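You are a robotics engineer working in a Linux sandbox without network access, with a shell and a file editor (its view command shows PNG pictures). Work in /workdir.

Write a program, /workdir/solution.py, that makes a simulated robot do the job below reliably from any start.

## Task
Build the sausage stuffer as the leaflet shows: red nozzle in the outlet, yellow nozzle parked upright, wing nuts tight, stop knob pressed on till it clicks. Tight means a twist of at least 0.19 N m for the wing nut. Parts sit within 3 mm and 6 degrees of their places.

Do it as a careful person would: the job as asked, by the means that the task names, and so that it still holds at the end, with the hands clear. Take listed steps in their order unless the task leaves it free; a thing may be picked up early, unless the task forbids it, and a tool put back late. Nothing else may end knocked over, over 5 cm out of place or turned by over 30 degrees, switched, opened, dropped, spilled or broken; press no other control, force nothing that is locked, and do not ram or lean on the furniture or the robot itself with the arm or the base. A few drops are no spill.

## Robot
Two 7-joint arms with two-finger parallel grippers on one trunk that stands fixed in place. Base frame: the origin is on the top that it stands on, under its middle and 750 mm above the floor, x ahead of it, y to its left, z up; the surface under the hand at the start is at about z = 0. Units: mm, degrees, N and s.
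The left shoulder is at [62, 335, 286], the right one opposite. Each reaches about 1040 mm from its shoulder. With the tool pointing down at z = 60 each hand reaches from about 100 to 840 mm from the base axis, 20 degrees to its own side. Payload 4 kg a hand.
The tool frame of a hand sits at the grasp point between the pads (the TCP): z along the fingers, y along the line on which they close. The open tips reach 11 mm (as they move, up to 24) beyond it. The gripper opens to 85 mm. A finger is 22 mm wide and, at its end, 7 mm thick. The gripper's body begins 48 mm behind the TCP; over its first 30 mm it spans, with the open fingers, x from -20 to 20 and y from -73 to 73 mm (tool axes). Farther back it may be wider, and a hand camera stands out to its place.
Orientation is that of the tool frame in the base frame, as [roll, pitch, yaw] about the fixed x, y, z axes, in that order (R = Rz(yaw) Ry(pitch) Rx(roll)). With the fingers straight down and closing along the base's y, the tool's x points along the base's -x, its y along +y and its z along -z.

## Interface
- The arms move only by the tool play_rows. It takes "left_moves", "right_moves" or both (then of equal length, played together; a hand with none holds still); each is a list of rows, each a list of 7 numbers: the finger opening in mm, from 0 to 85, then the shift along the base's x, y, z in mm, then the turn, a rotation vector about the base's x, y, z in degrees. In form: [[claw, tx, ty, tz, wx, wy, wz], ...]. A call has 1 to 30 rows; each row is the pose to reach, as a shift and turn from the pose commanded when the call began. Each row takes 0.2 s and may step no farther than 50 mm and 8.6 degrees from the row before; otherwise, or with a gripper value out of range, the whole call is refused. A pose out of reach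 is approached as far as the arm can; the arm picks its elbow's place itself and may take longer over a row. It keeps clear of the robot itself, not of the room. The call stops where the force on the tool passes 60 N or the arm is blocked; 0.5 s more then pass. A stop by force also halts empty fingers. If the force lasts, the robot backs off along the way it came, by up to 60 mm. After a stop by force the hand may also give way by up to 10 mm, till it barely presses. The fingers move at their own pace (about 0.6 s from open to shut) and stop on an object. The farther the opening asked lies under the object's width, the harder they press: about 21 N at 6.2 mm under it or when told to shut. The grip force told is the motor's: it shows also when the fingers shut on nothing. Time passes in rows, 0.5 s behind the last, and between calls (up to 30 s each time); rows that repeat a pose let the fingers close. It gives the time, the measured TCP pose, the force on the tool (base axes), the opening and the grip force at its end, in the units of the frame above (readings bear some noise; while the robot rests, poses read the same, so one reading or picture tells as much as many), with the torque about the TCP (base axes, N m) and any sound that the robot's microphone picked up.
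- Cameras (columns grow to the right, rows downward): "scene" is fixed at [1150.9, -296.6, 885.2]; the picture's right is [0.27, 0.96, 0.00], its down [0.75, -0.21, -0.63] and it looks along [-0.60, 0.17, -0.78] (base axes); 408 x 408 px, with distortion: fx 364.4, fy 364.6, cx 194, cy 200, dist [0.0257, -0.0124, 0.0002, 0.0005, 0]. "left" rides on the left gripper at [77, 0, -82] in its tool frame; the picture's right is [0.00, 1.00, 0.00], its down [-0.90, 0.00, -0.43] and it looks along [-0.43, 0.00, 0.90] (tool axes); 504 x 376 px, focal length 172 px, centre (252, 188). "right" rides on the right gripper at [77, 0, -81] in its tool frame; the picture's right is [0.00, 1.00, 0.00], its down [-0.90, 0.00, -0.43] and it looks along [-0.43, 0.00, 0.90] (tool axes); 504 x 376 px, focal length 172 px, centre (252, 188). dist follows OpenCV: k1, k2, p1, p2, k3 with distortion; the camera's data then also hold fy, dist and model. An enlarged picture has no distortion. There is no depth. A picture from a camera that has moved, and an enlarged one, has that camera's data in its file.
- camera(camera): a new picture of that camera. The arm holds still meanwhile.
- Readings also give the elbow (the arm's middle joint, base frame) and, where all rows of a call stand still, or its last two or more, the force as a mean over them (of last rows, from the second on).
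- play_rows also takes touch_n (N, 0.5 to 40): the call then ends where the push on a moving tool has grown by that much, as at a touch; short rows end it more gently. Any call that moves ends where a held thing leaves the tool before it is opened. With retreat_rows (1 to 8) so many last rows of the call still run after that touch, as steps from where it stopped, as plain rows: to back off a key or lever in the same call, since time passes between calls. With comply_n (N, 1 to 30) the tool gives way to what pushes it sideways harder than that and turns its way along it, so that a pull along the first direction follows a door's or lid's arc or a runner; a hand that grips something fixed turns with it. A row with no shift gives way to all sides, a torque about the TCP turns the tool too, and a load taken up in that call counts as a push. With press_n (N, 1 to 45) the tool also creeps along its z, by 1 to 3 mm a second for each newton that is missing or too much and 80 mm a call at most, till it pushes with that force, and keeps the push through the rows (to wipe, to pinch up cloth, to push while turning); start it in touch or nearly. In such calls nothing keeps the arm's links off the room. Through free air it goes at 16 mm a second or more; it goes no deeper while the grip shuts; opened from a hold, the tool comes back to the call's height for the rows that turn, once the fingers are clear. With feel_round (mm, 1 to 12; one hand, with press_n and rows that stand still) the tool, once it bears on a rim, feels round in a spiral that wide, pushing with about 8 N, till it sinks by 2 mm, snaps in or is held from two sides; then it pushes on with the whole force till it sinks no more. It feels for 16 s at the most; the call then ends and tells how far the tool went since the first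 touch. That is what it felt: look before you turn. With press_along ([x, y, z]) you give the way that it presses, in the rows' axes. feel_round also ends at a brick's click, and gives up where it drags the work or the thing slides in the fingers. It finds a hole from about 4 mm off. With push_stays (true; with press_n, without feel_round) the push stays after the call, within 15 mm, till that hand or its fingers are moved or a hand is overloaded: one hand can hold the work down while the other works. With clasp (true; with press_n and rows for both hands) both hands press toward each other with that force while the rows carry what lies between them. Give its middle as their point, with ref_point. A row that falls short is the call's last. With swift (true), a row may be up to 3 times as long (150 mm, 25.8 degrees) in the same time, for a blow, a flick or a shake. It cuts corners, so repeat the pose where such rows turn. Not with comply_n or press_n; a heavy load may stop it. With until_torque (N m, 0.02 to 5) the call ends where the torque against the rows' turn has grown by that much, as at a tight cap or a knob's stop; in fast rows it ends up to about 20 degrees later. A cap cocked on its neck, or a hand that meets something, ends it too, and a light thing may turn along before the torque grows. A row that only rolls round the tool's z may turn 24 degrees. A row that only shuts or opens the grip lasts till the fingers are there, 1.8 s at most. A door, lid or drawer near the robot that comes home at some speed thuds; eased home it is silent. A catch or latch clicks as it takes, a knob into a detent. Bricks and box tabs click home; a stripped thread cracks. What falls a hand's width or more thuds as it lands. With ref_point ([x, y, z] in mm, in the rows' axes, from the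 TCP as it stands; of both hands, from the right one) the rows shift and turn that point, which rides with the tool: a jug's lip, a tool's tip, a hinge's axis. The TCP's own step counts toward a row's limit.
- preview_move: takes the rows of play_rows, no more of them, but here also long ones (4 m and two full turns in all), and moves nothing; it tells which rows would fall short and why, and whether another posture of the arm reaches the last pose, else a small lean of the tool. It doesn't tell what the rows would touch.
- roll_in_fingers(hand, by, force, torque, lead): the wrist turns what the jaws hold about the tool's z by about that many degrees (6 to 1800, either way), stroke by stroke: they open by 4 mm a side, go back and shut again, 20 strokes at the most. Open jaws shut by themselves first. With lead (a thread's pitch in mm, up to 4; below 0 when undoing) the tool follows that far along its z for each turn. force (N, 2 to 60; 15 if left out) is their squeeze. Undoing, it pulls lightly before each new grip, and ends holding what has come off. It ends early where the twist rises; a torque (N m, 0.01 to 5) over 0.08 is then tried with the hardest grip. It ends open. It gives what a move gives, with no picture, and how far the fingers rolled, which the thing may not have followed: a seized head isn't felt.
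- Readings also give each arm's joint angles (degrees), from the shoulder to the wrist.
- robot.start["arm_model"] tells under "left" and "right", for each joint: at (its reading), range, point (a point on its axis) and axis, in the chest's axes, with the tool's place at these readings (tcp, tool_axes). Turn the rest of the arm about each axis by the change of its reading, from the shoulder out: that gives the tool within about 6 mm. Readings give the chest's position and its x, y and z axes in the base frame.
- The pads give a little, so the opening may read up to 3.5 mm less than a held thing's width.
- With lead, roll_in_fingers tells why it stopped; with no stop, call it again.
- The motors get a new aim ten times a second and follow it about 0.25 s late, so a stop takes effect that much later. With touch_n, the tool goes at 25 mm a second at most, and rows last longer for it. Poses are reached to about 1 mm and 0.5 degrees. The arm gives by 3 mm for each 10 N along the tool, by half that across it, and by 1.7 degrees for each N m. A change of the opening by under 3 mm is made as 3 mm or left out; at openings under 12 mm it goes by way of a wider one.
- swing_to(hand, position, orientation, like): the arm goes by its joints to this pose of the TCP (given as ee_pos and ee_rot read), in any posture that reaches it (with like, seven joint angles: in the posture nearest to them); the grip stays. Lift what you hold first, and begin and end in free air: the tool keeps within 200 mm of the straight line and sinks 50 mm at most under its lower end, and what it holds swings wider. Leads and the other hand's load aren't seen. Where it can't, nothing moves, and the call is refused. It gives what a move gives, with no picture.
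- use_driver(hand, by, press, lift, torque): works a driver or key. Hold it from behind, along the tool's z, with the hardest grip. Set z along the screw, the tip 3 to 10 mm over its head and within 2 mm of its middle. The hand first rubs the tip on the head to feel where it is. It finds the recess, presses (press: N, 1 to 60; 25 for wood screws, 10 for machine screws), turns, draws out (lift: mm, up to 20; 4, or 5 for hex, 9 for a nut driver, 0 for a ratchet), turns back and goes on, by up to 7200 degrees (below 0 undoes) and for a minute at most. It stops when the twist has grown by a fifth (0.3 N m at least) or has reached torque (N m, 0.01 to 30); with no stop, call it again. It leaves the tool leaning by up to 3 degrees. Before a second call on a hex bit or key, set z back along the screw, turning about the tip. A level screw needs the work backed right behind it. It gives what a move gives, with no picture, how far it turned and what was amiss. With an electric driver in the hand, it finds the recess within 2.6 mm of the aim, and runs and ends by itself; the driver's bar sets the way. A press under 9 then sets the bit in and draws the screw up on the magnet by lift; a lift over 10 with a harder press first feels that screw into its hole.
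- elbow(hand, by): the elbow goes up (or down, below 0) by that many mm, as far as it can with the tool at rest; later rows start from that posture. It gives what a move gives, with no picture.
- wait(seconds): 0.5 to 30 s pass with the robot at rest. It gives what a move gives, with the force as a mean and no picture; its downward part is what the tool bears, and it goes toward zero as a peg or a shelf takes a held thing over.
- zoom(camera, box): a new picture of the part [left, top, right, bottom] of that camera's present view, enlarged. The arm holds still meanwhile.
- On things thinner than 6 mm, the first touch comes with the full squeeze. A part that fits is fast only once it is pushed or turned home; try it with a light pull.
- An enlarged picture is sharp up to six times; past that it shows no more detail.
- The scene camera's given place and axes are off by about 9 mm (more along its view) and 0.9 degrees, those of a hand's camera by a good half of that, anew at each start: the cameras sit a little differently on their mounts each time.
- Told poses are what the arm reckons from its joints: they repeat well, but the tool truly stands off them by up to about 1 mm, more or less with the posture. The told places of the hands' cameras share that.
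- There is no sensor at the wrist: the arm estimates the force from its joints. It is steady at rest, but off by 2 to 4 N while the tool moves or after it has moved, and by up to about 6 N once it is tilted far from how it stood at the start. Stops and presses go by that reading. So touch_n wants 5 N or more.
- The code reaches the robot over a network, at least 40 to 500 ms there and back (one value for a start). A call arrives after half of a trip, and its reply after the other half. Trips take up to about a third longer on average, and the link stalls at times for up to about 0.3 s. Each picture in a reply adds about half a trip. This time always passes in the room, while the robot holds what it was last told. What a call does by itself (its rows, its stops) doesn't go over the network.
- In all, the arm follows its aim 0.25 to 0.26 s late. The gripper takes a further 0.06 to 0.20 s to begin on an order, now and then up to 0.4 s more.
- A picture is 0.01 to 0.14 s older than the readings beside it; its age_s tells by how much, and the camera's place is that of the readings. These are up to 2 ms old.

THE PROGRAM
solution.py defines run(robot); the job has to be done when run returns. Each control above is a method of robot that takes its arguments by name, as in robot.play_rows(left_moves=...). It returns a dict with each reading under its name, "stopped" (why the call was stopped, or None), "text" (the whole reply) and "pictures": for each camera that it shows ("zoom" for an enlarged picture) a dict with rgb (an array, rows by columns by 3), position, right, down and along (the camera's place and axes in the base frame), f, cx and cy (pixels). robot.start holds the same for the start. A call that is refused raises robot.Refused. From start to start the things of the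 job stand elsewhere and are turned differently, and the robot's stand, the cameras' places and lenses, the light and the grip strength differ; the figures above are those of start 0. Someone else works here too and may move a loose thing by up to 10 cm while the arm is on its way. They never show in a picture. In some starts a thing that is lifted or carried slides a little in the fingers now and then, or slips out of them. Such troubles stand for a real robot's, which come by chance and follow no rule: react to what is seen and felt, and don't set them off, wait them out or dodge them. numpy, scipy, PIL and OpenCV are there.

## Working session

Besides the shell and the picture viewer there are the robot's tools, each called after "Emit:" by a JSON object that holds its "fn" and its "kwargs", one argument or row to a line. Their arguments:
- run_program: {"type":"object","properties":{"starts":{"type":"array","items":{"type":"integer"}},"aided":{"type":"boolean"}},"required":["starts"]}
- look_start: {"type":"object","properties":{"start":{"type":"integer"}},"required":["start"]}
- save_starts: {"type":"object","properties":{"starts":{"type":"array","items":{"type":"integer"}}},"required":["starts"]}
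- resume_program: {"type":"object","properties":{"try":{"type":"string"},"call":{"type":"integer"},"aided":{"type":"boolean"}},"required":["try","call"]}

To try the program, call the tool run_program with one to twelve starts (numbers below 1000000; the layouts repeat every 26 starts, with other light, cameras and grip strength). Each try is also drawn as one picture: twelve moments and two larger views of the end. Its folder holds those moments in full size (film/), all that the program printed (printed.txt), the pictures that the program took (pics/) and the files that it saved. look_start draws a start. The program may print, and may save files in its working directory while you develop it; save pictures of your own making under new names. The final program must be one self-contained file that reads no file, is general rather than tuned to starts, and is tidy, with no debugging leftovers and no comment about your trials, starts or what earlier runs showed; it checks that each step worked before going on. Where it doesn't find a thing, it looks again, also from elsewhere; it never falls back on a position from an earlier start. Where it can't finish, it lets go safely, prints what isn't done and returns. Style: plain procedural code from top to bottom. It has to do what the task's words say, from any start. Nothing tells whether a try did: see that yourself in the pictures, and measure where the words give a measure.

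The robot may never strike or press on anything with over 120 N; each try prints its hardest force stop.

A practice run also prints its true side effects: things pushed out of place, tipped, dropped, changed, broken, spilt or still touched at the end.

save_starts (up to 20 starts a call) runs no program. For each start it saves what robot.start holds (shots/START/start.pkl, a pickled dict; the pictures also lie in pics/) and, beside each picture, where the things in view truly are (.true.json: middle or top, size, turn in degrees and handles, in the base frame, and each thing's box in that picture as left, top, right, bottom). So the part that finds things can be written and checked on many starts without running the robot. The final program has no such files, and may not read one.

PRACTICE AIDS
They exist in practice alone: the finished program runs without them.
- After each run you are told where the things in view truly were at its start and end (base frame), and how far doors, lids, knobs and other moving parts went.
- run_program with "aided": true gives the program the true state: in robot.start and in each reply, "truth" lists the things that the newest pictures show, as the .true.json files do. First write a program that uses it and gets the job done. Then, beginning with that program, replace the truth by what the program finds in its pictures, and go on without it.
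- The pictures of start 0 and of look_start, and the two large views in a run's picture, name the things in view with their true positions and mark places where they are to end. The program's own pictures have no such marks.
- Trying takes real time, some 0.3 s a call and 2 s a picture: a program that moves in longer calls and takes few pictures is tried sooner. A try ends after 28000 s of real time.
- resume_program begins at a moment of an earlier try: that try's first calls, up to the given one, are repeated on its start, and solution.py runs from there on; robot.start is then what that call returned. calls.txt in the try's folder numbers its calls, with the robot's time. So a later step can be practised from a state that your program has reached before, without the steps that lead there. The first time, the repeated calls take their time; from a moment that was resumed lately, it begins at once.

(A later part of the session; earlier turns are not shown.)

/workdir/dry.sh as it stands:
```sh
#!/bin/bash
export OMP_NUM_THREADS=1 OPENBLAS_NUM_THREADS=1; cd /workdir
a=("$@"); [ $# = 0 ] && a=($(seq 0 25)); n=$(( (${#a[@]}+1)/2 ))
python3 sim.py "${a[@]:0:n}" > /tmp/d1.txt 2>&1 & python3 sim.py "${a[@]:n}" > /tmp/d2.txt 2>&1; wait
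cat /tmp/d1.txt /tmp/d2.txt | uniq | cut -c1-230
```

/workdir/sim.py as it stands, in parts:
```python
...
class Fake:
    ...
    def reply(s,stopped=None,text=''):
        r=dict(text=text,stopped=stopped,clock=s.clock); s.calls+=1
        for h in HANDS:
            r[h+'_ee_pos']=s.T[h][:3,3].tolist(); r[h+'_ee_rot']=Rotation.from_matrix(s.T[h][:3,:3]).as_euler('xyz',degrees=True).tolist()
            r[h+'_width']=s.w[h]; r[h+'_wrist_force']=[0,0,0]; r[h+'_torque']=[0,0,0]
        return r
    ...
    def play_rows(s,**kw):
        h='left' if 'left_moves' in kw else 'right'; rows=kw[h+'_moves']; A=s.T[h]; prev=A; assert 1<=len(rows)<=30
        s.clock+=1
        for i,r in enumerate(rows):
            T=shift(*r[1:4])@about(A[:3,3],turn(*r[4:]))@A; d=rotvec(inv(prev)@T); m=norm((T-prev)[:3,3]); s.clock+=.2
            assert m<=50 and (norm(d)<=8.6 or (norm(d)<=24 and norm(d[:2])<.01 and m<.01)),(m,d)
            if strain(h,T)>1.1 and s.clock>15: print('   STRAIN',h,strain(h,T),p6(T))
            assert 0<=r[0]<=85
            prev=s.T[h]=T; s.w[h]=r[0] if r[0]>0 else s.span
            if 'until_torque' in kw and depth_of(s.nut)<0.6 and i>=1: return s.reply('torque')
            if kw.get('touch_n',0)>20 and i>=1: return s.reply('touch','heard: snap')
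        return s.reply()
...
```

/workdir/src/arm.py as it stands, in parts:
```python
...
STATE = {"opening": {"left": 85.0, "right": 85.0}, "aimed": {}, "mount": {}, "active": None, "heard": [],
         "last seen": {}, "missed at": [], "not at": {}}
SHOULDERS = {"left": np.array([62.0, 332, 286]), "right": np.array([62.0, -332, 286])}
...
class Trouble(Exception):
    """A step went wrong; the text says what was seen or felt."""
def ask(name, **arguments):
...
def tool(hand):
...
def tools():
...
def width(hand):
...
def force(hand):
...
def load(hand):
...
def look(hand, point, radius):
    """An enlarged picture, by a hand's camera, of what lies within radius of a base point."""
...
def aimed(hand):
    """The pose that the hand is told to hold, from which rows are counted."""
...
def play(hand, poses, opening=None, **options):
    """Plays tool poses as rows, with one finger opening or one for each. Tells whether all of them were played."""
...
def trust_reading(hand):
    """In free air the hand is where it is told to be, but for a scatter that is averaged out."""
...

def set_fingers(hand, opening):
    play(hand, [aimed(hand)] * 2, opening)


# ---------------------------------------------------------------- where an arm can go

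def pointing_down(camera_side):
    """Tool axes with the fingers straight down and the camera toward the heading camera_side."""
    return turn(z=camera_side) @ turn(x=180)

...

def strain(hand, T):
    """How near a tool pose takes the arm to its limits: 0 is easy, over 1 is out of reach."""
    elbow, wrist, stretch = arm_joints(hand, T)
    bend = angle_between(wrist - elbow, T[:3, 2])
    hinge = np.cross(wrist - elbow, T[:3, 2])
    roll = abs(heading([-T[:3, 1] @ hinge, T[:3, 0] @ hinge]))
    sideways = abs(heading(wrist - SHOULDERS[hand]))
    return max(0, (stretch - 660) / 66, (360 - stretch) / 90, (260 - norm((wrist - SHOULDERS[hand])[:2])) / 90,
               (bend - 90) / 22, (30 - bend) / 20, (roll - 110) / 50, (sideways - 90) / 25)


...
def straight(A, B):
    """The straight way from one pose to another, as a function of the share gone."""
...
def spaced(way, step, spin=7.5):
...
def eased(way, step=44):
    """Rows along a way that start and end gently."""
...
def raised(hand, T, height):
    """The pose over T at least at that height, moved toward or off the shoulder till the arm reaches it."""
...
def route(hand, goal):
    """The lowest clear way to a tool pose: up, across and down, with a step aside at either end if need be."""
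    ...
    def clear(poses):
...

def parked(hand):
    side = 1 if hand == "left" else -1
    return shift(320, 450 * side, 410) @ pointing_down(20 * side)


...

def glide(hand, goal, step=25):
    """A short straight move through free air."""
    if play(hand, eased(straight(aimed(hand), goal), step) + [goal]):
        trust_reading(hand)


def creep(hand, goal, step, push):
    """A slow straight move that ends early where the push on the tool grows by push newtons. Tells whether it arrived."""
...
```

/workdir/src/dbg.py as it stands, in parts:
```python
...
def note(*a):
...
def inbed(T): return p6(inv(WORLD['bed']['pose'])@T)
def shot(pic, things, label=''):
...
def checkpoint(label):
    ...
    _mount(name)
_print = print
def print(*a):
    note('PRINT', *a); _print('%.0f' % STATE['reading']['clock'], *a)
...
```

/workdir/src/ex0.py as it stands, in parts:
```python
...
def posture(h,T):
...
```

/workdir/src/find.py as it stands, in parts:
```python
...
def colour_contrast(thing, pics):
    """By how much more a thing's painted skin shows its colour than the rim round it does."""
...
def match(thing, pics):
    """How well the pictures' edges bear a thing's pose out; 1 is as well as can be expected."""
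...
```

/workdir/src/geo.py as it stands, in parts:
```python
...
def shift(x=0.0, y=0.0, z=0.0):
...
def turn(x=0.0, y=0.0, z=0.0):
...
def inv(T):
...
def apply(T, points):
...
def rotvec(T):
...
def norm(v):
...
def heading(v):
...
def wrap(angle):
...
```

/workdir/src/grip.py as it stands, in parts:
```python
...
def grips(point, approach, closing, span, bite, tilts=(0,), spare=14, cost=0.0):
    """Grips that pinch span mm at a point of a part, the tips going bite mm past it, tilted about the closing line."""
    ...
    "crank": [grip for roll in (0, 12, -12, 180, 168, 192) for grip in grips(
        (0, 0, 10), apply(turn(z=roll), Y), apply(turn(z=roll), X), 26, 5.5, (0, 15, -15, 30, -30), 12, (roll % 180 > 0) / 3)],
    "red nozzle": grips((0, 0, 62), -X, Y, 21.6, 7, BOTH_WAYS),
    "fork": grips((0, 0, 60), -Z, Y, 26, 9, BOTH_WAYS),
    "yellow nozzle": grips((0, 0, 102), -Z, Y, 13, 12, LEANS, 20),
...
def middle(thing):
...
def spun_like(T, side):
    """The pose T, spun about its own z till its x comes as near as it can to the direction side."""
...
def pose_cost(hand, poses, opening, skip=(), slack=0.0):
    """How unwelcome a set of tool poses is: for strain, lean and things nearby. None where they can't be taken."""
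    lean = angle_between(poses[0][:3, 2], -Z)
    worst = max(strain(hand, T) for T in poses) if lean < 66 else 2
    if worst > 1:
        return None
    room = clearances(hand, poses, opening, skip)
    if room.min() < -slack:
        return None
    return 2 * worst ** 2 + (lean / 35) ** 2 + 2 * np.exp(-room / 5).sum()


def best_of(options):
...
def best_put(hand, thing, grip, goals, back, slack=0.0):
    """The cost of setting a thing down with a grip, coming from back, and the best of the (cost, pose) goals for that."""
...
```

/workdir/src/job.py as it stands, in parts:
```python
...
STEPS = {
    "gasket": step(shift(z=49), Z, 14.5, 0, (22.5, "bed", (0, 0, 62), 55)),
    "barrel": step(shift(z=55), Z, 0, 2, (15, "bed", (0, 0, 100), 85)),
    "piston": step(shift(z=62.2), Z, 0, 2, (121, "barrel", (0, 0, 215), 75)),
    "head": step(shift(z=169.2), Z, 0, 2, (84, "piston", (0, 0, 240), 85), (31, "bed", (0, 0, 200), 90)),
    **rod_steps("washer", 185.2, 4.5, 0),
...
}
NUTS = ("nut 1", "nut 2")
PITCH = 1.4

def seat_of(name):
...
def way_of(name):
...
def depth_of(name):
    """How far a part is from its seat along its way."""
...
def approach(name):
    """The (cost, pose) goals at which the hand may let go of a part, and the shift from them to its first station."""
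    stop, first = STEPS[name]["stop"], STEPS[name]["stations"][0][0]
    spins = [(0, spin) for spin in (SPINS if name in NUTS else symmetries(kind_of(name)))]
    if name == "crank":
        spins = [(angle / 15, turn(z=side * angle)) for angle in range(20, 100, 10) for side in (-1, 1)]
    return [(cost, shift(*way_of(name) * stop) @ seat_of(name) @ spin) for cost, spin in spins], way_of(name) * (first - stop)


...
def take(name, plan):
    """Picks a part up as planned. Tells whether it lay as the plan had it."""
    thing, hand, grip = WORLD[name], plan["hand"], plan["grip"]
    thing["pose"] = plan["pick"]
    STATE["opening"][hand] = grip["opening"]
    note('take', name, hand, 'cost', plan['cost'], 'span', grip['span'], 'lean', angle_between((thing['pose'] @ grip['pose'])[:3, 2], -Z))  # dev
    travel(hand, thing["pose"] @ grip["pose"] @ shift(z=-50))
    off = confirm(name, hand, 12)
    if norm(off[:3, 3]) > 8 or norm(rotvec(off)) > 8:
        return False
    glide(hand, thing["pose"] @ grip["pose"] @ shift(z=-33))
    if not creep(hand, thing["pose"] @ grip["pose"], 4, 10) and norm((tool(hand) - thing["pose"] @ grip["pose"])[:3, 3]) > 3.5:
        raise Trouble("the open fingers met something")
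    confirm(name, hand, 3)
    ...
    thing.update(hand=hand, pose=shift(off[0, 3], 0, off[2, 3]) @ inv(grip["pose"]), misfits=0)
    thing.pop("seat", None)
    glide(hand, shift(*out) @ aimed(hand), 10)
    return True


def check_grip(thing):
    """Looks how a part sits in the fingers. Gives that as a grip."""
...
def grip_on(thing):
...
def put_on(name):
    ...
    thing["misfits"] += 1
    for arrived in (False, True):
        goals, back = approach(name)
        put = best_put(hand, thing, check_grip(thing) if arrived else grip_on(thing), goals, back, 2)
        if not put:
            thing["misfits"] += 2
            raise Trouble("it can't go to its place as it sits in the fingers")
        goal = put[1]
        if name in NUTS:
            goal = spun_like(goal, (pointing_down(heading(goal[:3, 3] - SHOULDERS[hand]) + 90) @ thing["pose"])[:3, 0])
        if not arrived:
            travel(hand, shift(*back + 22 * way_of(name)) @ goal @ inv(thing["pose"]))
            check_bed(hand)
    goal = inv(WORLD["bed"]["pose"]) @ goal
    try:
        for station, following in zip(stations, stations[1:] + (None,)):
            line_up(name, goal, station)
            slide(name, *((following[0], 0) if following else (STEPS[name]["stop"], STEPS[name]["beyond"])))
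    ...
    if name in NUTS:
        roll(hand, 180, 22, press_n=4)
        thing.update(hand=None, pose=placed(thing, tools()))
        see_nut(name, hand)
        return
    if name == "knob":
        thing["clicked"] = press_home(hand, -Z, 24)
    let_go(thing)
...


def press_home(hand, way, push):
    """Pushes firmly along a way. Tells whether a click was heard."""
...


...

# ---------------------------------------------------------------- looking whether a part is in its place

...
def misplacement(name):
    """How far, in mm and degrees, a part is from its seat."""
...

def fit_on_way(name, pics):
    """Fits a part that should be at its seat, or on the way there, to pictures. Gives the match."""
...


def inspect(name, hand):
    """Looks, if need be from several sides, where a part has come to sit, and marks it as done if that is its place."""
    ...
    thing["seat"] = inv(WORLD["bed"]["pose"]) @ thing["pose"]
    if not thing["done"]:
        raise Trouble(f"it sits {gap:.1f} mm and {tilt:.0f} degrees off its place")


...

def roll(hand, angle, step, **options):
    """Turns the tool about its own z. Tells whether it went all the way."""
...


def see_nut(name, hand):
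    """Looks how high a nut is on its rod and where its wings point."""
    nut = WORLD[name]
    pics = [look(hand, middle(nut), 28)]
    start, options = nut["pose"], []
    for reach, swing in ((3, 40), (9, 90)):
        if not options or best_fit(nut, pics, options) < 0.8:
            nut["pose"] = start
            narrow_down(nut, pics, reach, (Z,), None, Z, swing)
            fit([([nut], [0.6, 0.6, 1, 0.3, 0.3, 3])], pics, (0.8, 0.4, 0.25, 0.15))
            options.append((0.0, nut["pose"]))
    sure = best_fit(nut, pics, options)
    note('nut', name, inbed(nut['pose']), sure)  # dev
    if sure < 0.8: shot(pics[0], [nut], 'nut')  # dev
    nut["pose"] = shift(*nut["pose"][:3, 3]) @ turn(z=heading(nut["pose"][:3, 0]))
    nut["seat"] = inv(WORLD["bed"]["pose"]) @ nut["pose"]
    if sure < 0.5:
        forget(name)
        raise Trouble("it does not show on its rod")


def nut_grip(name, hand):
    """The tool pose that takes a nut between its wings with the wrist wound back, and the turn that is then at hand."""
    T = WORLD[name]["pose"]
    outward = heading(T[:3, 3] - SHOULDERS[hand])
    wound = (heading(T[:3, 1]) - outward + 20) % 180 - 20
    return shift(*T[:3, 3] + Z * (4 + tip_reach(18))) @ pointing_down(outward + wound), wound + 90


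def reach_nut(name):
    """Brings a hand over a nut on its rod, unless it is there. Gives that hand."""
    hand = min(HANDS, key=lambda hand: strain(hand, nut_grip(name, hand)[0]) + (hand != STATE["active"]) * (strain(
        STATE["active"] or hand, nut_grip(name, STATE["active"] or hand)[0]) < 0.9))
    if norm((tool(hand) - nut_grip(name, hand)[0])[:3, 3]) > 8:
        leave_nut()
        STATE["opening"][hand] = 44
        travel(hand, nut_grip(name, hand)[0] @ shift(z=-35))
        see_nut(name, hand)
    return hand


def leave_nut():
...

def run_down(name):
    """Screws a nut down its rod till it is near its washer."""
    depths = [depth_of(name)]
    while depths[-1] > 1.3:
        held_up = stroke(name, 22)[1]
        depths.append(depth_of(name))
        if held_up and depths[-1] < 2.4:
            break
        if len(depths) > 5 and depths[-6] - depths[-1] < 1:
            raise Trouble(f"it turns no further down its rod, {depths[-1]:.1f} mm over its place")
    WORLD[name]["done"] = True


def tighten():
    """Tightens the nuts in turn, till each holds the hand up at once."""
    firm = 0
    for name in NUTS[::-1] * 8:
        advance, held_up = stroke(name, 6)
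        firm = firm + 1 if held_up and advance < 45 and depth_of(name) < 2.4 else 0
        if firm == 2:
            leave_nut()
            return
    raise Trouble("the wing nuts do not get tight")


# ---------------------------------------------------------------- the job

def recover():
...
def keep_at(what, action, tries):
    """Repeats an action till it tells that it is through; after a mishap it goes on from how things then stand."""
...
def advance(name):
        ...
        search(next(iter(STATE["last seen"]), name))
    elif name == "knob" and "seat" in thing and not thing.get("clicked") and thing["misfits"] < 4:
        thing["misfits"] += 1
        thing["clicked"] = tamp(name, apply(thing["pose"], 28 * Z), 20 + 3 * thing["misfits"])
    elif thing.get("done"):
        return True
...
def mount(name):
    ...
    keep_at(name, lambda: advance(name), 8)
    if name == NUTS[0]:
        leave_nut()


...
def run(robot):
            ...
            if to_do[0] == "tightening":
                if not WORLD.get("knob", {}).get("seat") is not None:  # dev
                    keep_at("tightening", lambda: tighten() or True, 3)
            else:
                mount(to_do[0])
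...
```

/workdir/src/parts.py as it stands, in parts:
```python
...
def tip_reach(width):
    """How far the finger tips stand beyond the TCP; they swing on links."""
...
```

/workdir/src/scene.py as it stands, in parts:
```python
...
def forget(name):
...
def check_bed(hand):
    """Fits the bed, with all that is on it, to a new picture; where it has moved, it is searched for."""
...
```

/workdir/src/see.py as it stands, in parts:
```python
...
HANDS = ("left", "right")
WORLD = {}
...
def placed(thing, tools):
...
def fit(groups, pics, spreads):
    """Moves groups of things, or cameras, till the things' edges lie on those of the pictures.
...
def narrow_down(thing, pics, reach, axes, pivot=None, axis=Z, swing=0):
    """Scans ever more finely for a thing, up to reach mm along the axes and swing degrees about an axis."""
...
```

```bash
cd /workdir && python3 fl.py 019_start124 170 565 j | awk '$3=="r"' | cut -c1-200 | sed 's/F \[[^]]*\] Tz [-0-9.]* //' | awk 'NR%2==0' | cut -c1-130
```

```text
173 448 r 8 {'touch_n': 10} [ 413.4 -109.1  228. ] cam 45 lean 0 w 21.3 [13, 21, -26, 98, 11, 63, 3]  
175 451 r 6  [ 412.6 -109.3  273.1] cam 45 lean 0 w 32.5 [12, 18, -27, 93, 9, 70, 4]  
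179 461 r 3  [628.8   7.2  75. ] cam 78 lean 0 w 37.4 [22, 63, -26, 49, 25, 72, 36]  
182 467 r 2  [629.1   6.5  42.3] cam 78 lean 1 w 22.4 [21, 65, -26, 51, 25, 68, 36]  
184 474 r 16  [505.7 -17.5 263.1] cam 45 lean 0 w 22.4 [22, 37, -25, 66, 15, 80, 0]  
189 482 r 2  [507.2 -17.5 240.8] cam 45 lean 1 w 22.4 [21, 37, -25, 70, 14, 75, 0]  
193 487 r 2  [506.2 -18.  240.1] cam 45 lean 1 w 22.4 [21, 37, -25, 71, 14, 75, 0]  
196 492 r 2  [507.  -17.6 225.1] cam 45 lean 2 w 33.6 [21, 38, -25, 72, 14, 73, 0]  
199 501 r 14  [317.3 121.4  88.3] cam 42 lean 0 w 33.2 [47, 44, -22, 88, 19, 52, -34]  
202 507 r 9 {'touch_n': 10} [318.2 120.7  38. ] cam 41 lean 0 w 33.2 [48, 48, -20, 90, 20, 45, -35]  
205 511 r 2  [318.3 120.7  38.4] cam 41 lean 0 w 17.8 [48, 48, -20, 90, 20, 45, -35]  
207 520 r 23  [ 412.8 -110.6  266.7] cam 122 lean 0 w 17.8 [0, 23, -45, 93, 17, 71, 74]  
212 528 r 6 {'touch_n': 10} [ 412.8 -110.7  235.6] cam 122 lean 0 w 17.8 [0, 24, -44, 97, 18, 66, 73]  
215 541 r 16  [ 413.  -110.3  234.7] cam 123 lean 0 w 17.8 [-15, 49, -89, 96, 49, 85, 43]  
218 552 r 16  [ 412.7 -110.3  236. ] cam 123 lean 0 w 17.8 [-14, 48, -88, 96, 48, 84, 44]  
221 563 r 16  [ 413.  -110.7  234. ] cam 122 lean 0 w 17.8 [-14, 47, -87, 96, 48, 83, 44]  
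224 572 r 16  [ 412.7 -110.4  233.9] cam 122 lean 0 w 17.8 [-15, 46, -86, 96, 47, 82, 45]  
227 582 r 16  [ 412.9 -110.5  232.9] cam 123 lean 0 w 17.8 [-10, 33, -65, 97, 32, 71, 61]  
230 592 r 16  [ 413.  -110.9  232.2] cam 123 lean 0 w 17.8 [-14, 40, -77, 97, 40, 76, 52]  
233 603 r 16  [ 413.  -110.7  232.5] cam 122 lean 0 w 17.8 [-13, 39, -75, 97, 39, 75, 53]  
236 613 r 16  [ 412.7 -110.1  231.2] cam 123 lean 0 w 17.8 [-13, 38, -74, 97, 38, 74, 54]  
239 620 r 2  [ 412.4 -110.2  231.6] cam -58 lean 0 w 44.1 [73, 26, 60, 100, -24, 68, -64]  
241 626 r 4  [ 412.6 -110.3  312.4] cam -58 lean 0 w 31.8 [74, 22, 61, 89, -19, 81, -69]  
243 636 r 9  [538.7  82.   86.5] cam 126 lean 0 w 31.8 [47, 55, 14, 60, -13, 66, 93]  
246 641 r 9 {'touch_n': 10} [539.4  83.   38.1] cam 126 lean 0 w 31.8 [46, 59, 13, 61, -13, 61, 93]  
249 646 r 2  [539.4  83.   38.5] cam 126 lean 0 w 17.8 [46, 59, 13, 61, -13, 61, 93]  
251 652 r 15  [505.9 -17.8 266.7] cam 126 lean 0 w 17.8 [43, 34, 15, 67, -9, 80, 97]  
256 659 r 2  [505.6 -15.7 244.9] cam 125 lean 0 w 17.8 [43, 35, 15, 69, -9, 77, 97]  
260 665 r 6 {'touch_n': 10} [505.9 -16.6 235.9] cam 125 lean 0 w 17.8 [43, 36, 15, 70, -9, 75, 97]  
263 678 r 16  [505.4 -16.1 236.2] cam 125 lean 0 w 17.8 [5, 54, -74, 69, 51, 90, 56]  
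266 688 r 16  [505.6 -15.8 235.1] cam 125 lean 0 w 17.8 [5, 54, -74, 69, 51, 90, 57]  
269 699 r 16  [505.5 -15.8 234.3] cam 125 lean 0 w 17.8 [5, 54, -73, 69, 50, 90, 57]  
272 709 r 16  [505.5 -15.8 234.1] cam 125 lean 0 w 17.8 [5, 54, -73, 69, 50, 90, 56]  
275 720 r 16  [505.5 -15.7 233.5] cam 125 lean 0 w 17.8 [5, 54, -73, 69, 50, 90, 57]  
278 731 r 16  [505.5 -15.7 232.6] cam 125 lean 0 w 17.8 [5, 54, -73, 69, 50, 90, 56]  
281 741 r 16  [505.3 -15.6 232.1] cam 125 lean 0 w 17.8 [5, 54, -73, 69, 50, 89, 57]  
284 753 r 16  [505.3 -15.6 231.5] cam 125 lean 0 w 17.8 [5, 53, -72, 69, 50, 89, 57]  
287 763 r 16  [505.3 -15.4 231.2] cam 125 lean 0 w 17.8 [5, 53, -72, 69, 50, 89, 57]  
290 774 r 2  [506.7 -17.5 230.4] cam -55 lean 1 w 44.1 [19, 39, -32, 70, 21, 76, -104]  
292 778 r 4  [505.2 -14.8 316.7] cam -54 lean 0 w 44.1 [20, 37, -32, 58, 18, 90, -101]  
294 786 r 4  [ 412.8 -109.1  266.9] cam 123 lean 0 w 44.1 [-14, 41, -82, 92, 40, 83, 52]  
297 797 r 30 {'until_torque': 0.6} [ 413.5 -110.7  231.3] cam -57 lean 0 w 17.8 [8, 23, -34, 97, 14, 65, -102]  
300 802 r 5  [ 412.4 -109.5  277.7] cam -57 lean 0 w 44.1 [7, 20, -34, 92, 12, 72, -100]  
302 811 r 28  [505.8 -15.5 315.6] cam 125 lean 0 w 44.1 [9, 48, -70, 57, 44, 99, 63]  
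305 817 r 8  [505.6 -16.1 231.3] cam 125 lean 0 w 17.8 [6, 52, -69, 70, 47, 87, 58]  
308 827 r 2  [505.9 -15.5 231.9] cam -55 lean 0 w 44.1 [20, 38, -28, 70, 17, 75, -102]  
310 831 r 4  [505.9 -16.3 316.6] cam -55 lean 0 w 44.1 [22, 36, -29, 58, 17, 90, -100]  
312 839 r 4  [ 412.3 -108.9  266. ] cam 122 lean 0 w 44.1 [-14, 38, -80, 93, 38, 81, 53]  
315 851 r 30 {'until_torque': 0.6} [ 412.9 -109.9  231.3] cam -57 lean 0 w 17.8 [10, 22, -30, 97, 12, 64, -100]  
318 856 r 5  [ 412.7 -109.6  277.2] cam -57 lean 0 w 44.1 [10, 19, -30, 92, 10, 72, -98]  
320 865 r 28  [506.  -16.4 315.4] cam 125 lean 0 w 44.1 [9, 46, -67, 57, 42, 98, 64]  
323 871 r 8  [505.8 -16.5 230.9] cam 125 lean 0 w 17.8 [6, 50, -66, 70, 45, 86, 60]  
326 882 r 2  [505.8 -16.8 231.1] cam -55 lean 0 w 44.1 [22, 38, -25, 70, 16, 75, -101]  
328 886 r 4  [506.  -16.8 315.5] cam -55 lean 0 w 44.1 [23, 35, -25, 59, 14, 89, -99]  
330 894 r 4  [ 412.8 -110.   265.2] cam 123 lean 0 w 44.1 [-13, 36, -75, 93, 35, 79, 57]  
333 906 r 30 {'until_torque': 0.6} [ 412.7 -110.   231.3] cam -57 lean 0 w 17.8 [12, 21, -27, 98, 11, 64, -99]  
336 912 r 5  [ 412.4 -109.8  276.8] cam -57 lean 0 w 44.1 [12, 19, -27, 92, 9, 71, -98]  
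338 920 r 28  [506.3 -16.4 315.1] cam 126 lean 0 w 44.1 [10, 45, -63, 58, 40, 96, 67]  
341 928 r 8  [506.2 -16.8 230.7] cam 125 lean 0 w 17.8 [7, 49, -62, 70, 42, 84, 62]  
344 936 r 2  [506.2 -16.3 230. ] cam 59 lean 0 w 44.1 [12, 43, -47, 70, 30, 79, 2]  
346 943 r 19  [ 412.4 -110.5  264.6] cam 130 lean 0 w 44.1 [-13, 34, -72, 93, 33, 78, 66]  
349 953 r 30 {'until_torque': 0.6} [ 412.9 -109.4  229.5] cam 64 lean 0 w 17.1 [-3, 28, -52, 97, 23, 66, 10] stopped in row 13 (ri
352 958 r 5  [ 412.8 -110.   274.8] cam 64 lean 0 w 44.1 [-5, 25, -53, 92, 20, 74, 13]  
355 967 r 3  [ 505.5 -246.8   77.4] cam 12 lean 1 w 39.9 [-9, 40, -29, 102, 26, 45, -22]  
358 972 r 2  [ 505.9 -246.5   44.9] cam 12 lean 0 w 39.9 [-7, 43, -26, 103, 29, 40, -24]  
360 976 r 6  [ 505.8 -247.    74.5] cam 12 lean 0 w 25.9 [-8, 40, -28, 102, 26, 44, -22]  
364 986 r 5  [460.8 -61.9 297. ] cam 60 lean 0 w 25.9 [6, 32, -49, 75, 24, 83, 6]  
367 994 r 16 {'touch_n': 24} [460.7 -60.9 270.4] cam 60 lean 0 w 25.5 [6, 33, -48, 80, 25, 78, 5]  
369 998 r 6  [460.3 -61.8 301.7] cam 60 lean 0 w 36.4 [6, 32, -48, 75, 23, 84, 7]  
373 1010 r 3  [730.5 -87.4  74.8] cam -45 lean 1 w 39.2 [16, 72, -19, 26, 19, 83, -70]  
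376 1016 r 2  [731.7 -88.5  44.1] cam -45 lean 1 w 39.2 [16, 73, -19, 29, 18, 78, -70]  
378 1020 r 6  [731.5 -88.3  73.9] cam -45 lean 1 w 25.9 [16, 71, -19, 27, 18, 81, -70]  
382 1028 r 5  [ 525.3 -144.1  232.8] cam -44 lean 30 w 25.9 [-22, 22, -45, 111, 3, 26, -64]  
386 1036 r 20 {'touch_n': 10} [ 498.1 -115.8  232.6] cam -45 lean 31 w 25.9 [-17, 18, -43, 114, 2, 23, -68]  
388 1040 r 6  [ 479.8 -131.5  271.3] cam -45 lean 31 w 37.1 [-28, 13, -51, 113, -6, 31, -60]  
393 1052 r 12  [597.5 -94.2 295.5] cam 30 lean 0 w 85.0 [11, 44, -35, 48, 24, 93, -6]  
397 1061 r 0  [597.6 -94.3 295.6] cam 30 lean 0 w 85.0 [10, 44, -35, 48, 24, 93, -6]  
400 1068 r 12  [ 513.  -163.5  358. ] cam 52 lean 0 w 85.0 [-5, 30, -46, 66, 20, 92, 16]  
408 1094 r 12  [ 625.1 -311.4  400.2] cam 45 lean 0 w 85.0 [-8, 42, -36, 31, 25, 110, 34]  
416 1104 r 8  [469.6 -54.2 400.3] cam 45 lean 0 w 85.0 [14, 30, -41, 55, 20, 100, -2]  
424 1145 r 16  [ 320.  -449.6  410.5] cam -20 lean 0 w 85.0 [-24, -4, 1, 91, 0, 93, 5]  
438 1169 r 6  [ 627.9 -260.6  400.6] cam 100 lean 0 w 85.0 [2, 42, -20, 29, 14, 110, 88]  
446 1178 r 8  [432.6   1.3 400.1] cam 100 lean 0 w 85.0 [30, 28, -24, 54, 11, 100, 51]  
451 1219 r 8  [ 444.2 -174.    89.6] cam -51 lean 23 w 38.5 [4, 32, -3, 117, -39, 35, -26]  
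454 1227 r 16  [420.3 -99.7 358.1] cam 1 lean 0 w 38.5 [28, 16, -7, 78, 2, 86, -34]  
458 1265 r 26  [ 499.9 -155.6  101.6] cam -41 lean 27 w 38.5 [1, 34, -5, 111, -43, 35, -13]  
461 1273 r 18  [ 426.1 -120.7  358.1] cam -2 lean 0 w 38.5 [25, 15, -6, 79, 2, 86, -33]  
465 1308 r 14  [ 320.1 -450.1  409.4] cam -20 lean 0 w 38.5 [-12, -4, 12, 92, 1, 92, 4]  
475 1325 r 7  [ 597.4 -181.1  400.2] cam 45 lean 0 w 38.5 [14, 38, -3, 36, 2, 106, 29]  
483 1334 r 8  [342.4  72.7 400.3] cam 45 lean 0 w 38.5 [50, 26, -9, 56, 4, 98, -13]  
497 1390 r 20  [ 630.7 -358.6  399.8] cam 100 lean 0 w 38.5 [0, 41, 12, 29, -8, 110, 106]  
505 1399 r 7  [ 560.2 -125.5  400.4] cam 100 lean 0 w 38.5 [27, 34, 12, 42, -7, 104, 82]  
513 1443 r 29  [ 462.1 -179.2   91.7] cam -38 lean 13 w 38.5 [33, 29, 24, 119, -43, 30, -13]  
516 1450 r 14  [ 433.7 -117.3  357.8] cam -2 lean 0 w 38.5 [52, 17, 32, 79, -9, 86, -23]  
520 1477 r 14  [ 320.1 -450.   410.4] cam -20 lean 0 w 38.5 [24, -7, 42, 92, 5, 92, -2]  
530 1494 r 7  [ 597.5 -180.7  400.7] cam 45 lean 0 w 38.5 [26, 38, 31, 36, -20, 108, 38]  
538 1503 r 8  [342.6  73.  399.9] cam 45 lean 0 w 38.5 [69, 26, 28, 57, -12, 99, -1]  
552 1559 r 20  [ 630.9 -357.8  399.6] cam 100 lean 0 w 38.5 [160, -50, 105, 31, 56, 117, 87]  
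560 1568 r 7  [ 561.7 -134.   399.5] cam 100 lean 0 w 38.5 [176, -51, 88, 45, 61, 118, 51]  REACH
562 1571 r 2  [ 559.5 -130.9  399. ] cam 100 lean 1 w 38.5 [175, -51, 88, 46, 61, 117, 50]  REACH
564 1577 r 20  [ 319.8 -450.2  409.5] cam -20 lean 0 w 38.5 [67, -22, 63, 93, 20, 97, -23]  
```

```bash
cd /workdir && cp -r src src_019 && python3 - <<'E'
import re
p='src/arm.py'; s=open(p).read()
s=s.replace('''def strain(hand, T):
    """How near a tool pose takes the arm to its limits: 0 is easy, over 1 is out of reach."""
''','''def strains(hand, T):
    """How near a tool pose takes the arm to each of its limits: 0 is easy, over 1 is out of reach."""
''')
s=s.replace('''    return max(0, (stretch - 660) / 66, (360 - stretch) / 90, (260 - norm((wrist - SHOULDERS[hand])[:2])) / 90,
               (bend - 90) / 22, (30 - bend) / 20, (roll - 110) / 50, (sideways - 90) / 25)
''','''    return np.maximum([(stretch - 660) / 66, (360 - stretch) / 90, (260 - norm((wrist - SHOULDERS[hand])[:2])) / 90,
                       (bend - 90) / 22, (30 - bend) / 20, max((roll - 110) / 50, roll / 400), (sideways - 90) / 25], 0)


def strain(hand, T):
    return strains(hand, T).max()
''')
s=s.replace('''def set_fingers(hand, opening):
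    play(hand, [aimed(hand)] * 2, opening)
''','''def set_fingers(hand, opening):
    play(hand, [aimed(hand)] * 2, opening)


def rolled(T, angle, step=22):
    """Rows that turn a tool pose about its own z."""
    count = int(np.ceil(abs(angle) / step))
    return [T @ turn(z=angle * k / count) for k in range(1, count + 1)]
''')
a=s.index('def parked(hand):'); b=s.index('def glide(hand')
s=s[:a]+'''def follow(hand, ways):
    """Takes a hand along some ways through free air."""
    legs = [eased(way, 34 if load(hand) else 44) for way in ways]
    whole = sum(legs, [])
    for rows in [whole] if len(whole) < 30 else legs:
        if rows and not play(hand, rows + rows[-1:]):
            break
    if STATE["reading"]["stopped"]:
        raise Trouble(f"the {hand} hand was stopped on its way: {STATE['reading']['stopped']}")
    trust_reading(hand)


def parked(hand):
    side = 1 if hand == "left" else -1
    return shift(400, 540 * side, 400) @ pointing_down(30 * side)


def awkward(hand):
    """Whether an arm has drifted far from its plain posture."""
    joints = STATE["reading"][hand + "_joint angles"]
    return abs(joints[0]) > 130 or joints[1] < -15 or abs(joints[2]) > 100 or abs(joints[6]) > 172


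def unwind(hand):
    """Lifts a hand and swings the arm into its plain posture, elbow up, at its parking place."""
    for stuck in (False, True):
        if tool(hand)[2, 3] < 340 and stuck:
            wound = STATE["reading"][hand + "_joint angles"][6] * (1 if hand == "left" else -1)
            play(hand, rolled(aimed(hand), -wound / 3, 7))
            ask("elbow", hand=hand, by=200)
        if tool(hand)[2, 3] < 340 and WORLD:
            follow(hand, route(hand, raised(hand, aimed(hand), 400)))
    glide(hand, raised(hand, aimed(hand), 400), 40)
    T = parked(hand)
    ask("swing_to", hand=hand, position=T[:3, 3].tolist(), like=[0, 15, 0, 80, 0, 85, 0],
        orientation=Rotation.from_matrix(T[:3, :3]).as_euler("xyz", degrees=True).tolist())
    STATE["aimed"][hand] = tool(hand)


def park(hand):
    STATE["active"] = hand
    travel(hand, parked(hand))
    STATE["active"] = None


def travel(hand, goal):
    """Takes a hand through free air to a pose; the other hand is parked first."""
    if STATE["active"] not in (None, hand):
        park(STATE["active"])
    STATE["active"] = hand
    for attempt in range(4):
        if attempt == 2 or (attempt == 0 and awkward(hand)):
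            unwind(hand)
        follow(hand, route(hand, goal))
        if norm((tool(hand) - goal)[:3, 3]) < 4 and norm(rotvec(tool(hand) @ inv(goal))) < 2:
            return
    raise Trouble(f"the {hand} hand fell short of its aim")


'''+s[b:]
open(p,'w').write(s)

p='src/grip.py'; s=open(p).read()
s=s.replace('''    worst = max(strain(hand, T) for T in poses) if lean < 66 else 2
    if worst > 1:
        return None
''','''    if lean > 66:
        return None
    worst = np.max([strains(hand, T) for T in poses], axis=0)
    if worst.max() > 1:
        return None
''').replace("return 2 * worst ** 2 + (lean","return 2 * worst @ worst + (lean")
s=s.replace('''12, (roll % 180 > 0) / 3)],
''','''12, (roll % 180 > 0) / 3)]
    + grips((0, 0, 12), X, Y, 26, 5.5, (0, 15, -15), 12),
''')
open(p,'w').write(s)

p='src/job.py'; s=open(p).read()
s=s.replace('for angle in range(20, 100, 10) for side','for angle in range(0, 100, 10) for side')
a=s.index('    for arrived in (False, True):'); b=s.index('    goal = inv(WORLD["bed"]["pose"]) @ goal')
s=s[:a]+'''    for arrived in (False, True):
        grip = check_grip(thing) if arrived else grip_on(thing)
        goals, back = approach(name)
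        goals = [(cost + arrived * norm(rotvec(T @ inv(placed(thing, tools())))) / 10, T) for cost, T in goals]
        put = best_put(hand, thing, grip, goals, back, 2)
        if not put:
            thing["misfits"] += 2
            raise Trouble("it can't go to its place as it sits in the fingers")
        goal = put[1]
        if name in NUTS:
            goal = spun_like(goal, (pointing_down(heading(goal[:3, 3] - SHOULDERS[hand]) + 90) @ thing["pose"])[:3, 0])
        ahead = shift(*back + 22 * way_of(name)) @ goal @ inv(thing["pose"])
        if not arrived or norm(rotvec(ahead @ inv(tool(hand)))) > 20:
            travel(hand, ahead)
            check_bed(hand)
'''+s[b:]
s=s.replace('''        roll(hand, 180, 22, press_n=4)
        thing.update(hand=None, pose=placed(thing, tools()))
        see_nut(name, hand)
        return
''','''        play(hand, rolled(aimed(hand), 180), press_n=4)
        thing.update(hand=None, pose=placed(thing, tools()))
        wind_back(name, hand)
        return
''')
s=s.replace('press_home(hand, -Z, 24)','press_home(hand, -Z, 24, 24)')
a=s.index('def press_home('); b=s.index('# ---------------------------------------------------------------- looking whether')
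s=s[:a]+'''def press_home(hand, way, farthest, push):
    """Pushes along a way with up to push newtons. Tells whether a click was heard."""
    STATE["heard"].clear()
    creep(hand, shift(*way * farthest) @ aimed(hand), 1.5 if push > 15 else 0.8, push)
    return any("snap" in sound or "click" in sound for sound in STATE["heard"])


def tamp(name, push):
    """Pushes a part home along its way with shut fingers: from above with their tips, else with their narrow side."""
    thing, way = WORLD[name], way_of(name)
    upright = way[2] > 0.5
    thing["tamps"] = thing.get("tamps", 0) + 1

    def touching(side):
        point = apply(thing["pose"], PUSHED_AT[name]) + way * (4 if upright else 15)
        return shift(*point) @ pointing_down(side) @ shift(z=-tip_reach(0))

    sides = range(0, 360, 30) if upright else (heading(way), heading(-way))
    options = [(pose_cost(hand, [touching(side)], 0), hand, side) for hand in HANDS for side in sides]
    best = best_of((cost + (hand != STATE["active"]), hand, side) for cost, hand, side in options if cost is not None)
    if not best:
        raise Trouble("no hand gets at it to push it home")
    _, hand, side = best
    STATE["opening"][hand] = 40
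    travel(hand, shift(z=30) @ touching(side))
    check_bed(hand)
    play(hand, [aimed(hand)] * 2, 0)
    glide(hand, touching(side), 10)
    clicked = press_home(hand, -way, push if name == "knob" else 4 + depth_of(name) + 1.5, push)
    note('tamp', name, 'F', force(hand), 'short', (tool(hand) - touching(side))[:3, 3] @ way + 4 + depth_of(name))  # dev
    glide(hand, touching(side), 10)
    glide(hand, shift(z=30) @ touching(side))
    set_fingers(hand, 60)
    inspect(name, hand)
    return clicked


'''+s[b:]
s=s.replace('''NUTS = ("nut 1", "nut 2")
''','''PUSHED_AT = {"knob": (0, 0, 28), "crank": (-4, 0, 30.2), "red nozzle": (0, 0, 115), "fork": (0, 0, 70), "yellow nozzle": (0, 0, 115)}
NUTS = ("nut 1", "nut 2")
''')
s=s.replace('''    if not thing["done"]:
        raise Trouble(f"it sits''','''    if not thing["done"] and not needs_push(name):
        raise Trouble(f"it sits''')
s=s.replace('''def fit_on_way(name, pics):''','''def needs_push(name):
    """Whether a part is in line with its seat and short of it, or, if it is the knob, has not clicked yet."""
    thing = WORLD[name]
    if name not in PUSHED_AT or "seat" not in thing or thing.get("tamps", 0) > 2:
        return False
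    gap, tilt = misplacement(name)
    if gap > 18 or tilt > 8 or gap - depth_of(name) > 3:
        return False
    return not thing.get("clicked") if name == "knob" else depth_of(name) > (1.5 if name == "crank" and "tamps" not in thing else 2.4)


def fit_on_way(name, pics):''')
a=s.index('def roll(hand'); b=s.index('def run_down(name)')
s=s[:a]+'''def see_nut(name, hand):
    """Looks how high a nut is on its rod and where its wings point."""
    nut = WORLD[name]
    nut["seat"] = inv(WORLD["bed"]["pose"]) @ nut["pose"]
    for reach, swing in ((3, 40), (4, 90), (10, 90)):
        if swing == 90:
            nut["seat"][:2, 3] = STEPS[name]["seat"][:2, 3]
            check_bed(hand)
        pics = [look(hand, middle(nut), 25 + reach)]
        narrow_down(nut, pics, reach, (Z, tool(hand)[:3, 1]), None, Z, swing)
        fit([([nut], [0.6, 0.6, 1, 0.3, 0.3, 3])], pics, (0.8, 0.4, 0.25, 0.15))
        sure = match(nut, pics)
        note('nut', name, inbed(nut['pose']), sure)  # dev
        if sure < 0.8: shot(pics[0], [nut], 'nut')  # dev
        if sure > 0.75 and norm((nut["pose"] - seat_of(name))[:2, 3]) < 1.8:
            break
    nut["pose"] = shift(*nut["pose"][:3, 3]) @ turn(z=heading(nut["pose"][:3, 0]))
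    nut["seat"] = inv(WORLD["bed"]["pose"]) @ nut["pose"]
    if sure < 0.5 and colour_contrast(nut, pics) < 0.15:
        forget(name)
        raise Trouble("it does not show on its rod")


def nut_grip(name, hand):
    """The tool pose that takes a nut between its wings with the wrist wound back, and the turn that is then at hand."""
    T = WORLD[name]["pose"]
    outward = heading(T[:3, 3] - SHOULDERS[hand])
    wound = (heading(T[:3, 1]) - outward + 50) % 180 - 50
    return shift(*T[:3, 3] + Z * (4 + tip_reach(18))) @ pointing_down(outward + wound), min(wound + 100, 180)


def wind_back(name, hand):
    """Brings the open fingers over a nut, wound back for the next stroke, and looks at it from there."""
    grip = nut_grip(name, hand)[0]
    outward = heading(grip[:3, 3] - SHOULDERS[hand])
    above = shift(z=max(grip[2, 3] + 16 - aimed(hand)[2, 3], 0)) @ aimed(hand)
    back = wrap(heading(above[:3, 0]) - outward) - wrap(heading(grip[:3, 0]) - outward)
    play(hand, [aimed(hand), above] + rolled(above, back) + [shift(z=16) @ grip] * 2, 46)
    STATE["aimed"][hand] = tool(hand)
    see_nut(name, hand)


def reach_nut(name):
    """Brings a hand over a nut on its rod, unless it is there. Gives that hand."""
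    active = STATE["active"]
    hand = min(HANDS, key=lambda hand: max(strain(hand, nut_grip(name, hand)[0]), 0.9) + 0.01 * (hand != active))
    if norm((tool(hand) - shift(z=16) @ nut_grip(name, hand)[0])[:3, 3]) > 8:
        STATE["opening"][hand] = 46
        travel(hand, shift(z=30) @ nut_grip(name, hand)[0])
        wind_back(name, hand)
    if norm(rotvec(tool(hand) @ inv(nut_grip(name, hand)[0]))) > 45:
        wind_back(name, hand)
    return hand


def stroke(name, step):
    """Takes a nut and turns it, by step degrees a row. Gives its advance and whether its twist held the hand up."""
    nut, hand = WORLD[name], reach_nut(name)
    grip, angle = nut_grip(name, hand)
    rows = spaced(straight(aimed(hand), shift(z=14) @ grip), 10) + [shift(z=5) @ grip, grip, grip, grip]
    if not play(hand, rows, [46] * (len(rows) - 1) + [0]) or not 15 < width(hand) < 20.5:
        raise Trouble(f"the fingers did not get round it; they stand at {width(hand):.0f} mm")
    start, before = tool(hand), heading(nut["pose"][:3, 0])
    pressed = dict(press_n=4) if depth_of(name) > 6 else {}
    held_up = not play(hand, rolled(grip, angle, step), until_torque=0.6, **pressed)
    note('rolled', 'F', force(hand), 'moved', (tool(hand) - start)[:3, 3], 'T', STATE['reading'][hand + '_torque'])  # dev
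    turned = -heading((tool(hand) @ inv(start))[:3, 0]) % 360
    turned = max(turned - 360 * (turned > 300) - 20 * held_up, 0)
    nut["pose"] = shift(z=-turned / 360 * PITCH) @ nut["pose"] @ turn(z=-turned)
    wind_back(name, hand)
    advance = turned + wrap(2 * (before - turned - heading(nut["pose"][:3, 0]))) / 2
    note('stroke', name, 'turned', turned, 'advance', advance, held_up, 'depth', depth_of(name))  # dev
    return advance, held_up


'''+s[b:]
a=s.index('def run_down(name)'); b=s.index('# ---------------------------------------------------------------- the job')
s=s[:a]+'''def run_down(name):
    """Screws a nut down its rod till it is near its washer."""
    depths = [depth_of(name)]
    while depths[-1] > 0.3:
        held_up = stroke(name, 22 if depths[-1] > 1.5 else 10)[1]
        depths.append(depth_of(name))
        if held_up and depths[-1] < 2.4:
            break
        if len(depths) > 5 and depths[-6] - depths[-1] < 1:
            raise Trouble(f"it turns no further down its rod, {depths[-1]:.1f} mm over its place")
    WORLD[name]["done"] = True


def tighten():
    """Tightens the nuts in turn, till each holds the hand up at once."""
    for name in NUTS:
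        mount(name)
    firm = 0
    for name in NUTS[::-1] * 8:
        advance, held_up = stroke(name, 6)
        firm = firm + 1 if held_up and advance < 45 and depth_of(name) < 2.4 else 0
        if firm == 2:
            return True
    raise Trouble("the wing nuts do not get tight")


'''+s[b:]
a=s.index('    elif name == "knob" and "seat" in thing'); b=s.index('    elif thing.get("done"):')
s=s[:a]+'''    elif needs_push(name):
        thing["clicked"] = tamp(name, 22 + 3 * thing.get("tamps", 0) if name == "knob" else 9)
'''+s[b:]
s=s.replace('''    if name == NUTS[0]:
        leave_nut()
''','')
s=s.replace('''                if not WORLD.get("knob", {}).get("seat") is not None:  # dev
                    keep_at("tightening", lambda: tighten() or True, 3)
''','''                keep_at("tightening", tighten, 3)
''')
s=s.replace('thing.pop("seat", None)\n','''for key in ("seat", "done", "tamps"):
        thing.pop(key, None)
''')
open(p,'w').write(s)

p='src/dbg.py'; s=open(p).read()
s=s.replace('''_print = print
''','''_tighten = tighten
def tighten():
    if 'seat' in WORLD.get('knob', {}): return True
    checkpoint('tighten'); return _tighten()
_print = print
''')
open(p,'w').write(s)
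p='sim.py'; s=open(p).read()
s=s.replace("r[h+'_torque']=[0,0,0]","r[h+'_torque']=[0,0,0]; r[h+'_joint angles']=[0,20,0,90,0,90,0]").replace("depth_of(s.nut)<0.6","depth_of(s.nut)<0.2")
open(p,'w').write(s)
E
./dry.sh 0 1 3 8
```

```text
Traceback (most recent call last):
  File "/workdir/sim.py", line 64, in <module>
    for s in map(int,sys.argv[1:]): dry(s)
                                    ~~~^^^
  File "/workdir/sim.py", line 60, in dry
    try: run(robot)
         ~~~^^^^^^^
  File "src/job.py", line 566, in run
    wake(robot)
    ~~~~^^^^^^^
  File "src/scene.py", line 20, in wake
    unwind(hand)
    ~~~~~~^^^^^^
  File "src/arm.py", line 297, in unwind
    ask("elbow", hand=hand, by=200)
    ~~~^^^^^^^^^^^^^^^^^^^^^^^^^^^^
  File "src/arm.py", line 19, in ask
    reply = getattr(STATE["robot"], name)(**arguments)
            ~~~~~~~^^^^^^^^^^^^^^^^^^^^^^
AttributeError: 'Fake' object has no attribute 'elbow'
3 clock 677 calls 204 cpu 29 gaR:3.5/0 baR:1.4/0 piR:0.5/0 heR:0.9/0 waL:3.2/0 waL:2.7/0 nuR:3.0/0 nuR:2.7/0 knR:3.2/14 crL:8.6/14 reR:2.0/14 foR:4.3/14 yeR:1.2/0
Traceback (most recent call last):
  File "/workdir/sim.py", line 64, in <module>
    for s in map(int,sys.argv[1:]): dry(s)
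                                    ~~~^^^
  File "/workdir/sim.py", line 60, in dry
    try: run(robot)
         ~~~^^^^^^^
  File "src/job.py", line 566, in run
    wake(robot)
    ~~~~^^^^^^^
  File "src/scene.py", line 20, in wake
    unwind(hand)
    ~~~~~~^^^^^^
  File "src/arm.py", line 297, in unwind
    ask("elbow", hand=hand, by=200)
    ~~~^^^^^^^^^^^^^^^^^^^^^^^^^^^^
  File "src/arm.py", line 19, in ask
    reply = getattr(STATE["robot"], name)(**arguments)
            ~~~~~~~^^^^^^^^^^^^^^^^^^^^^^
AttributeError: 'Fake' object has no attribute 'elbow'
```

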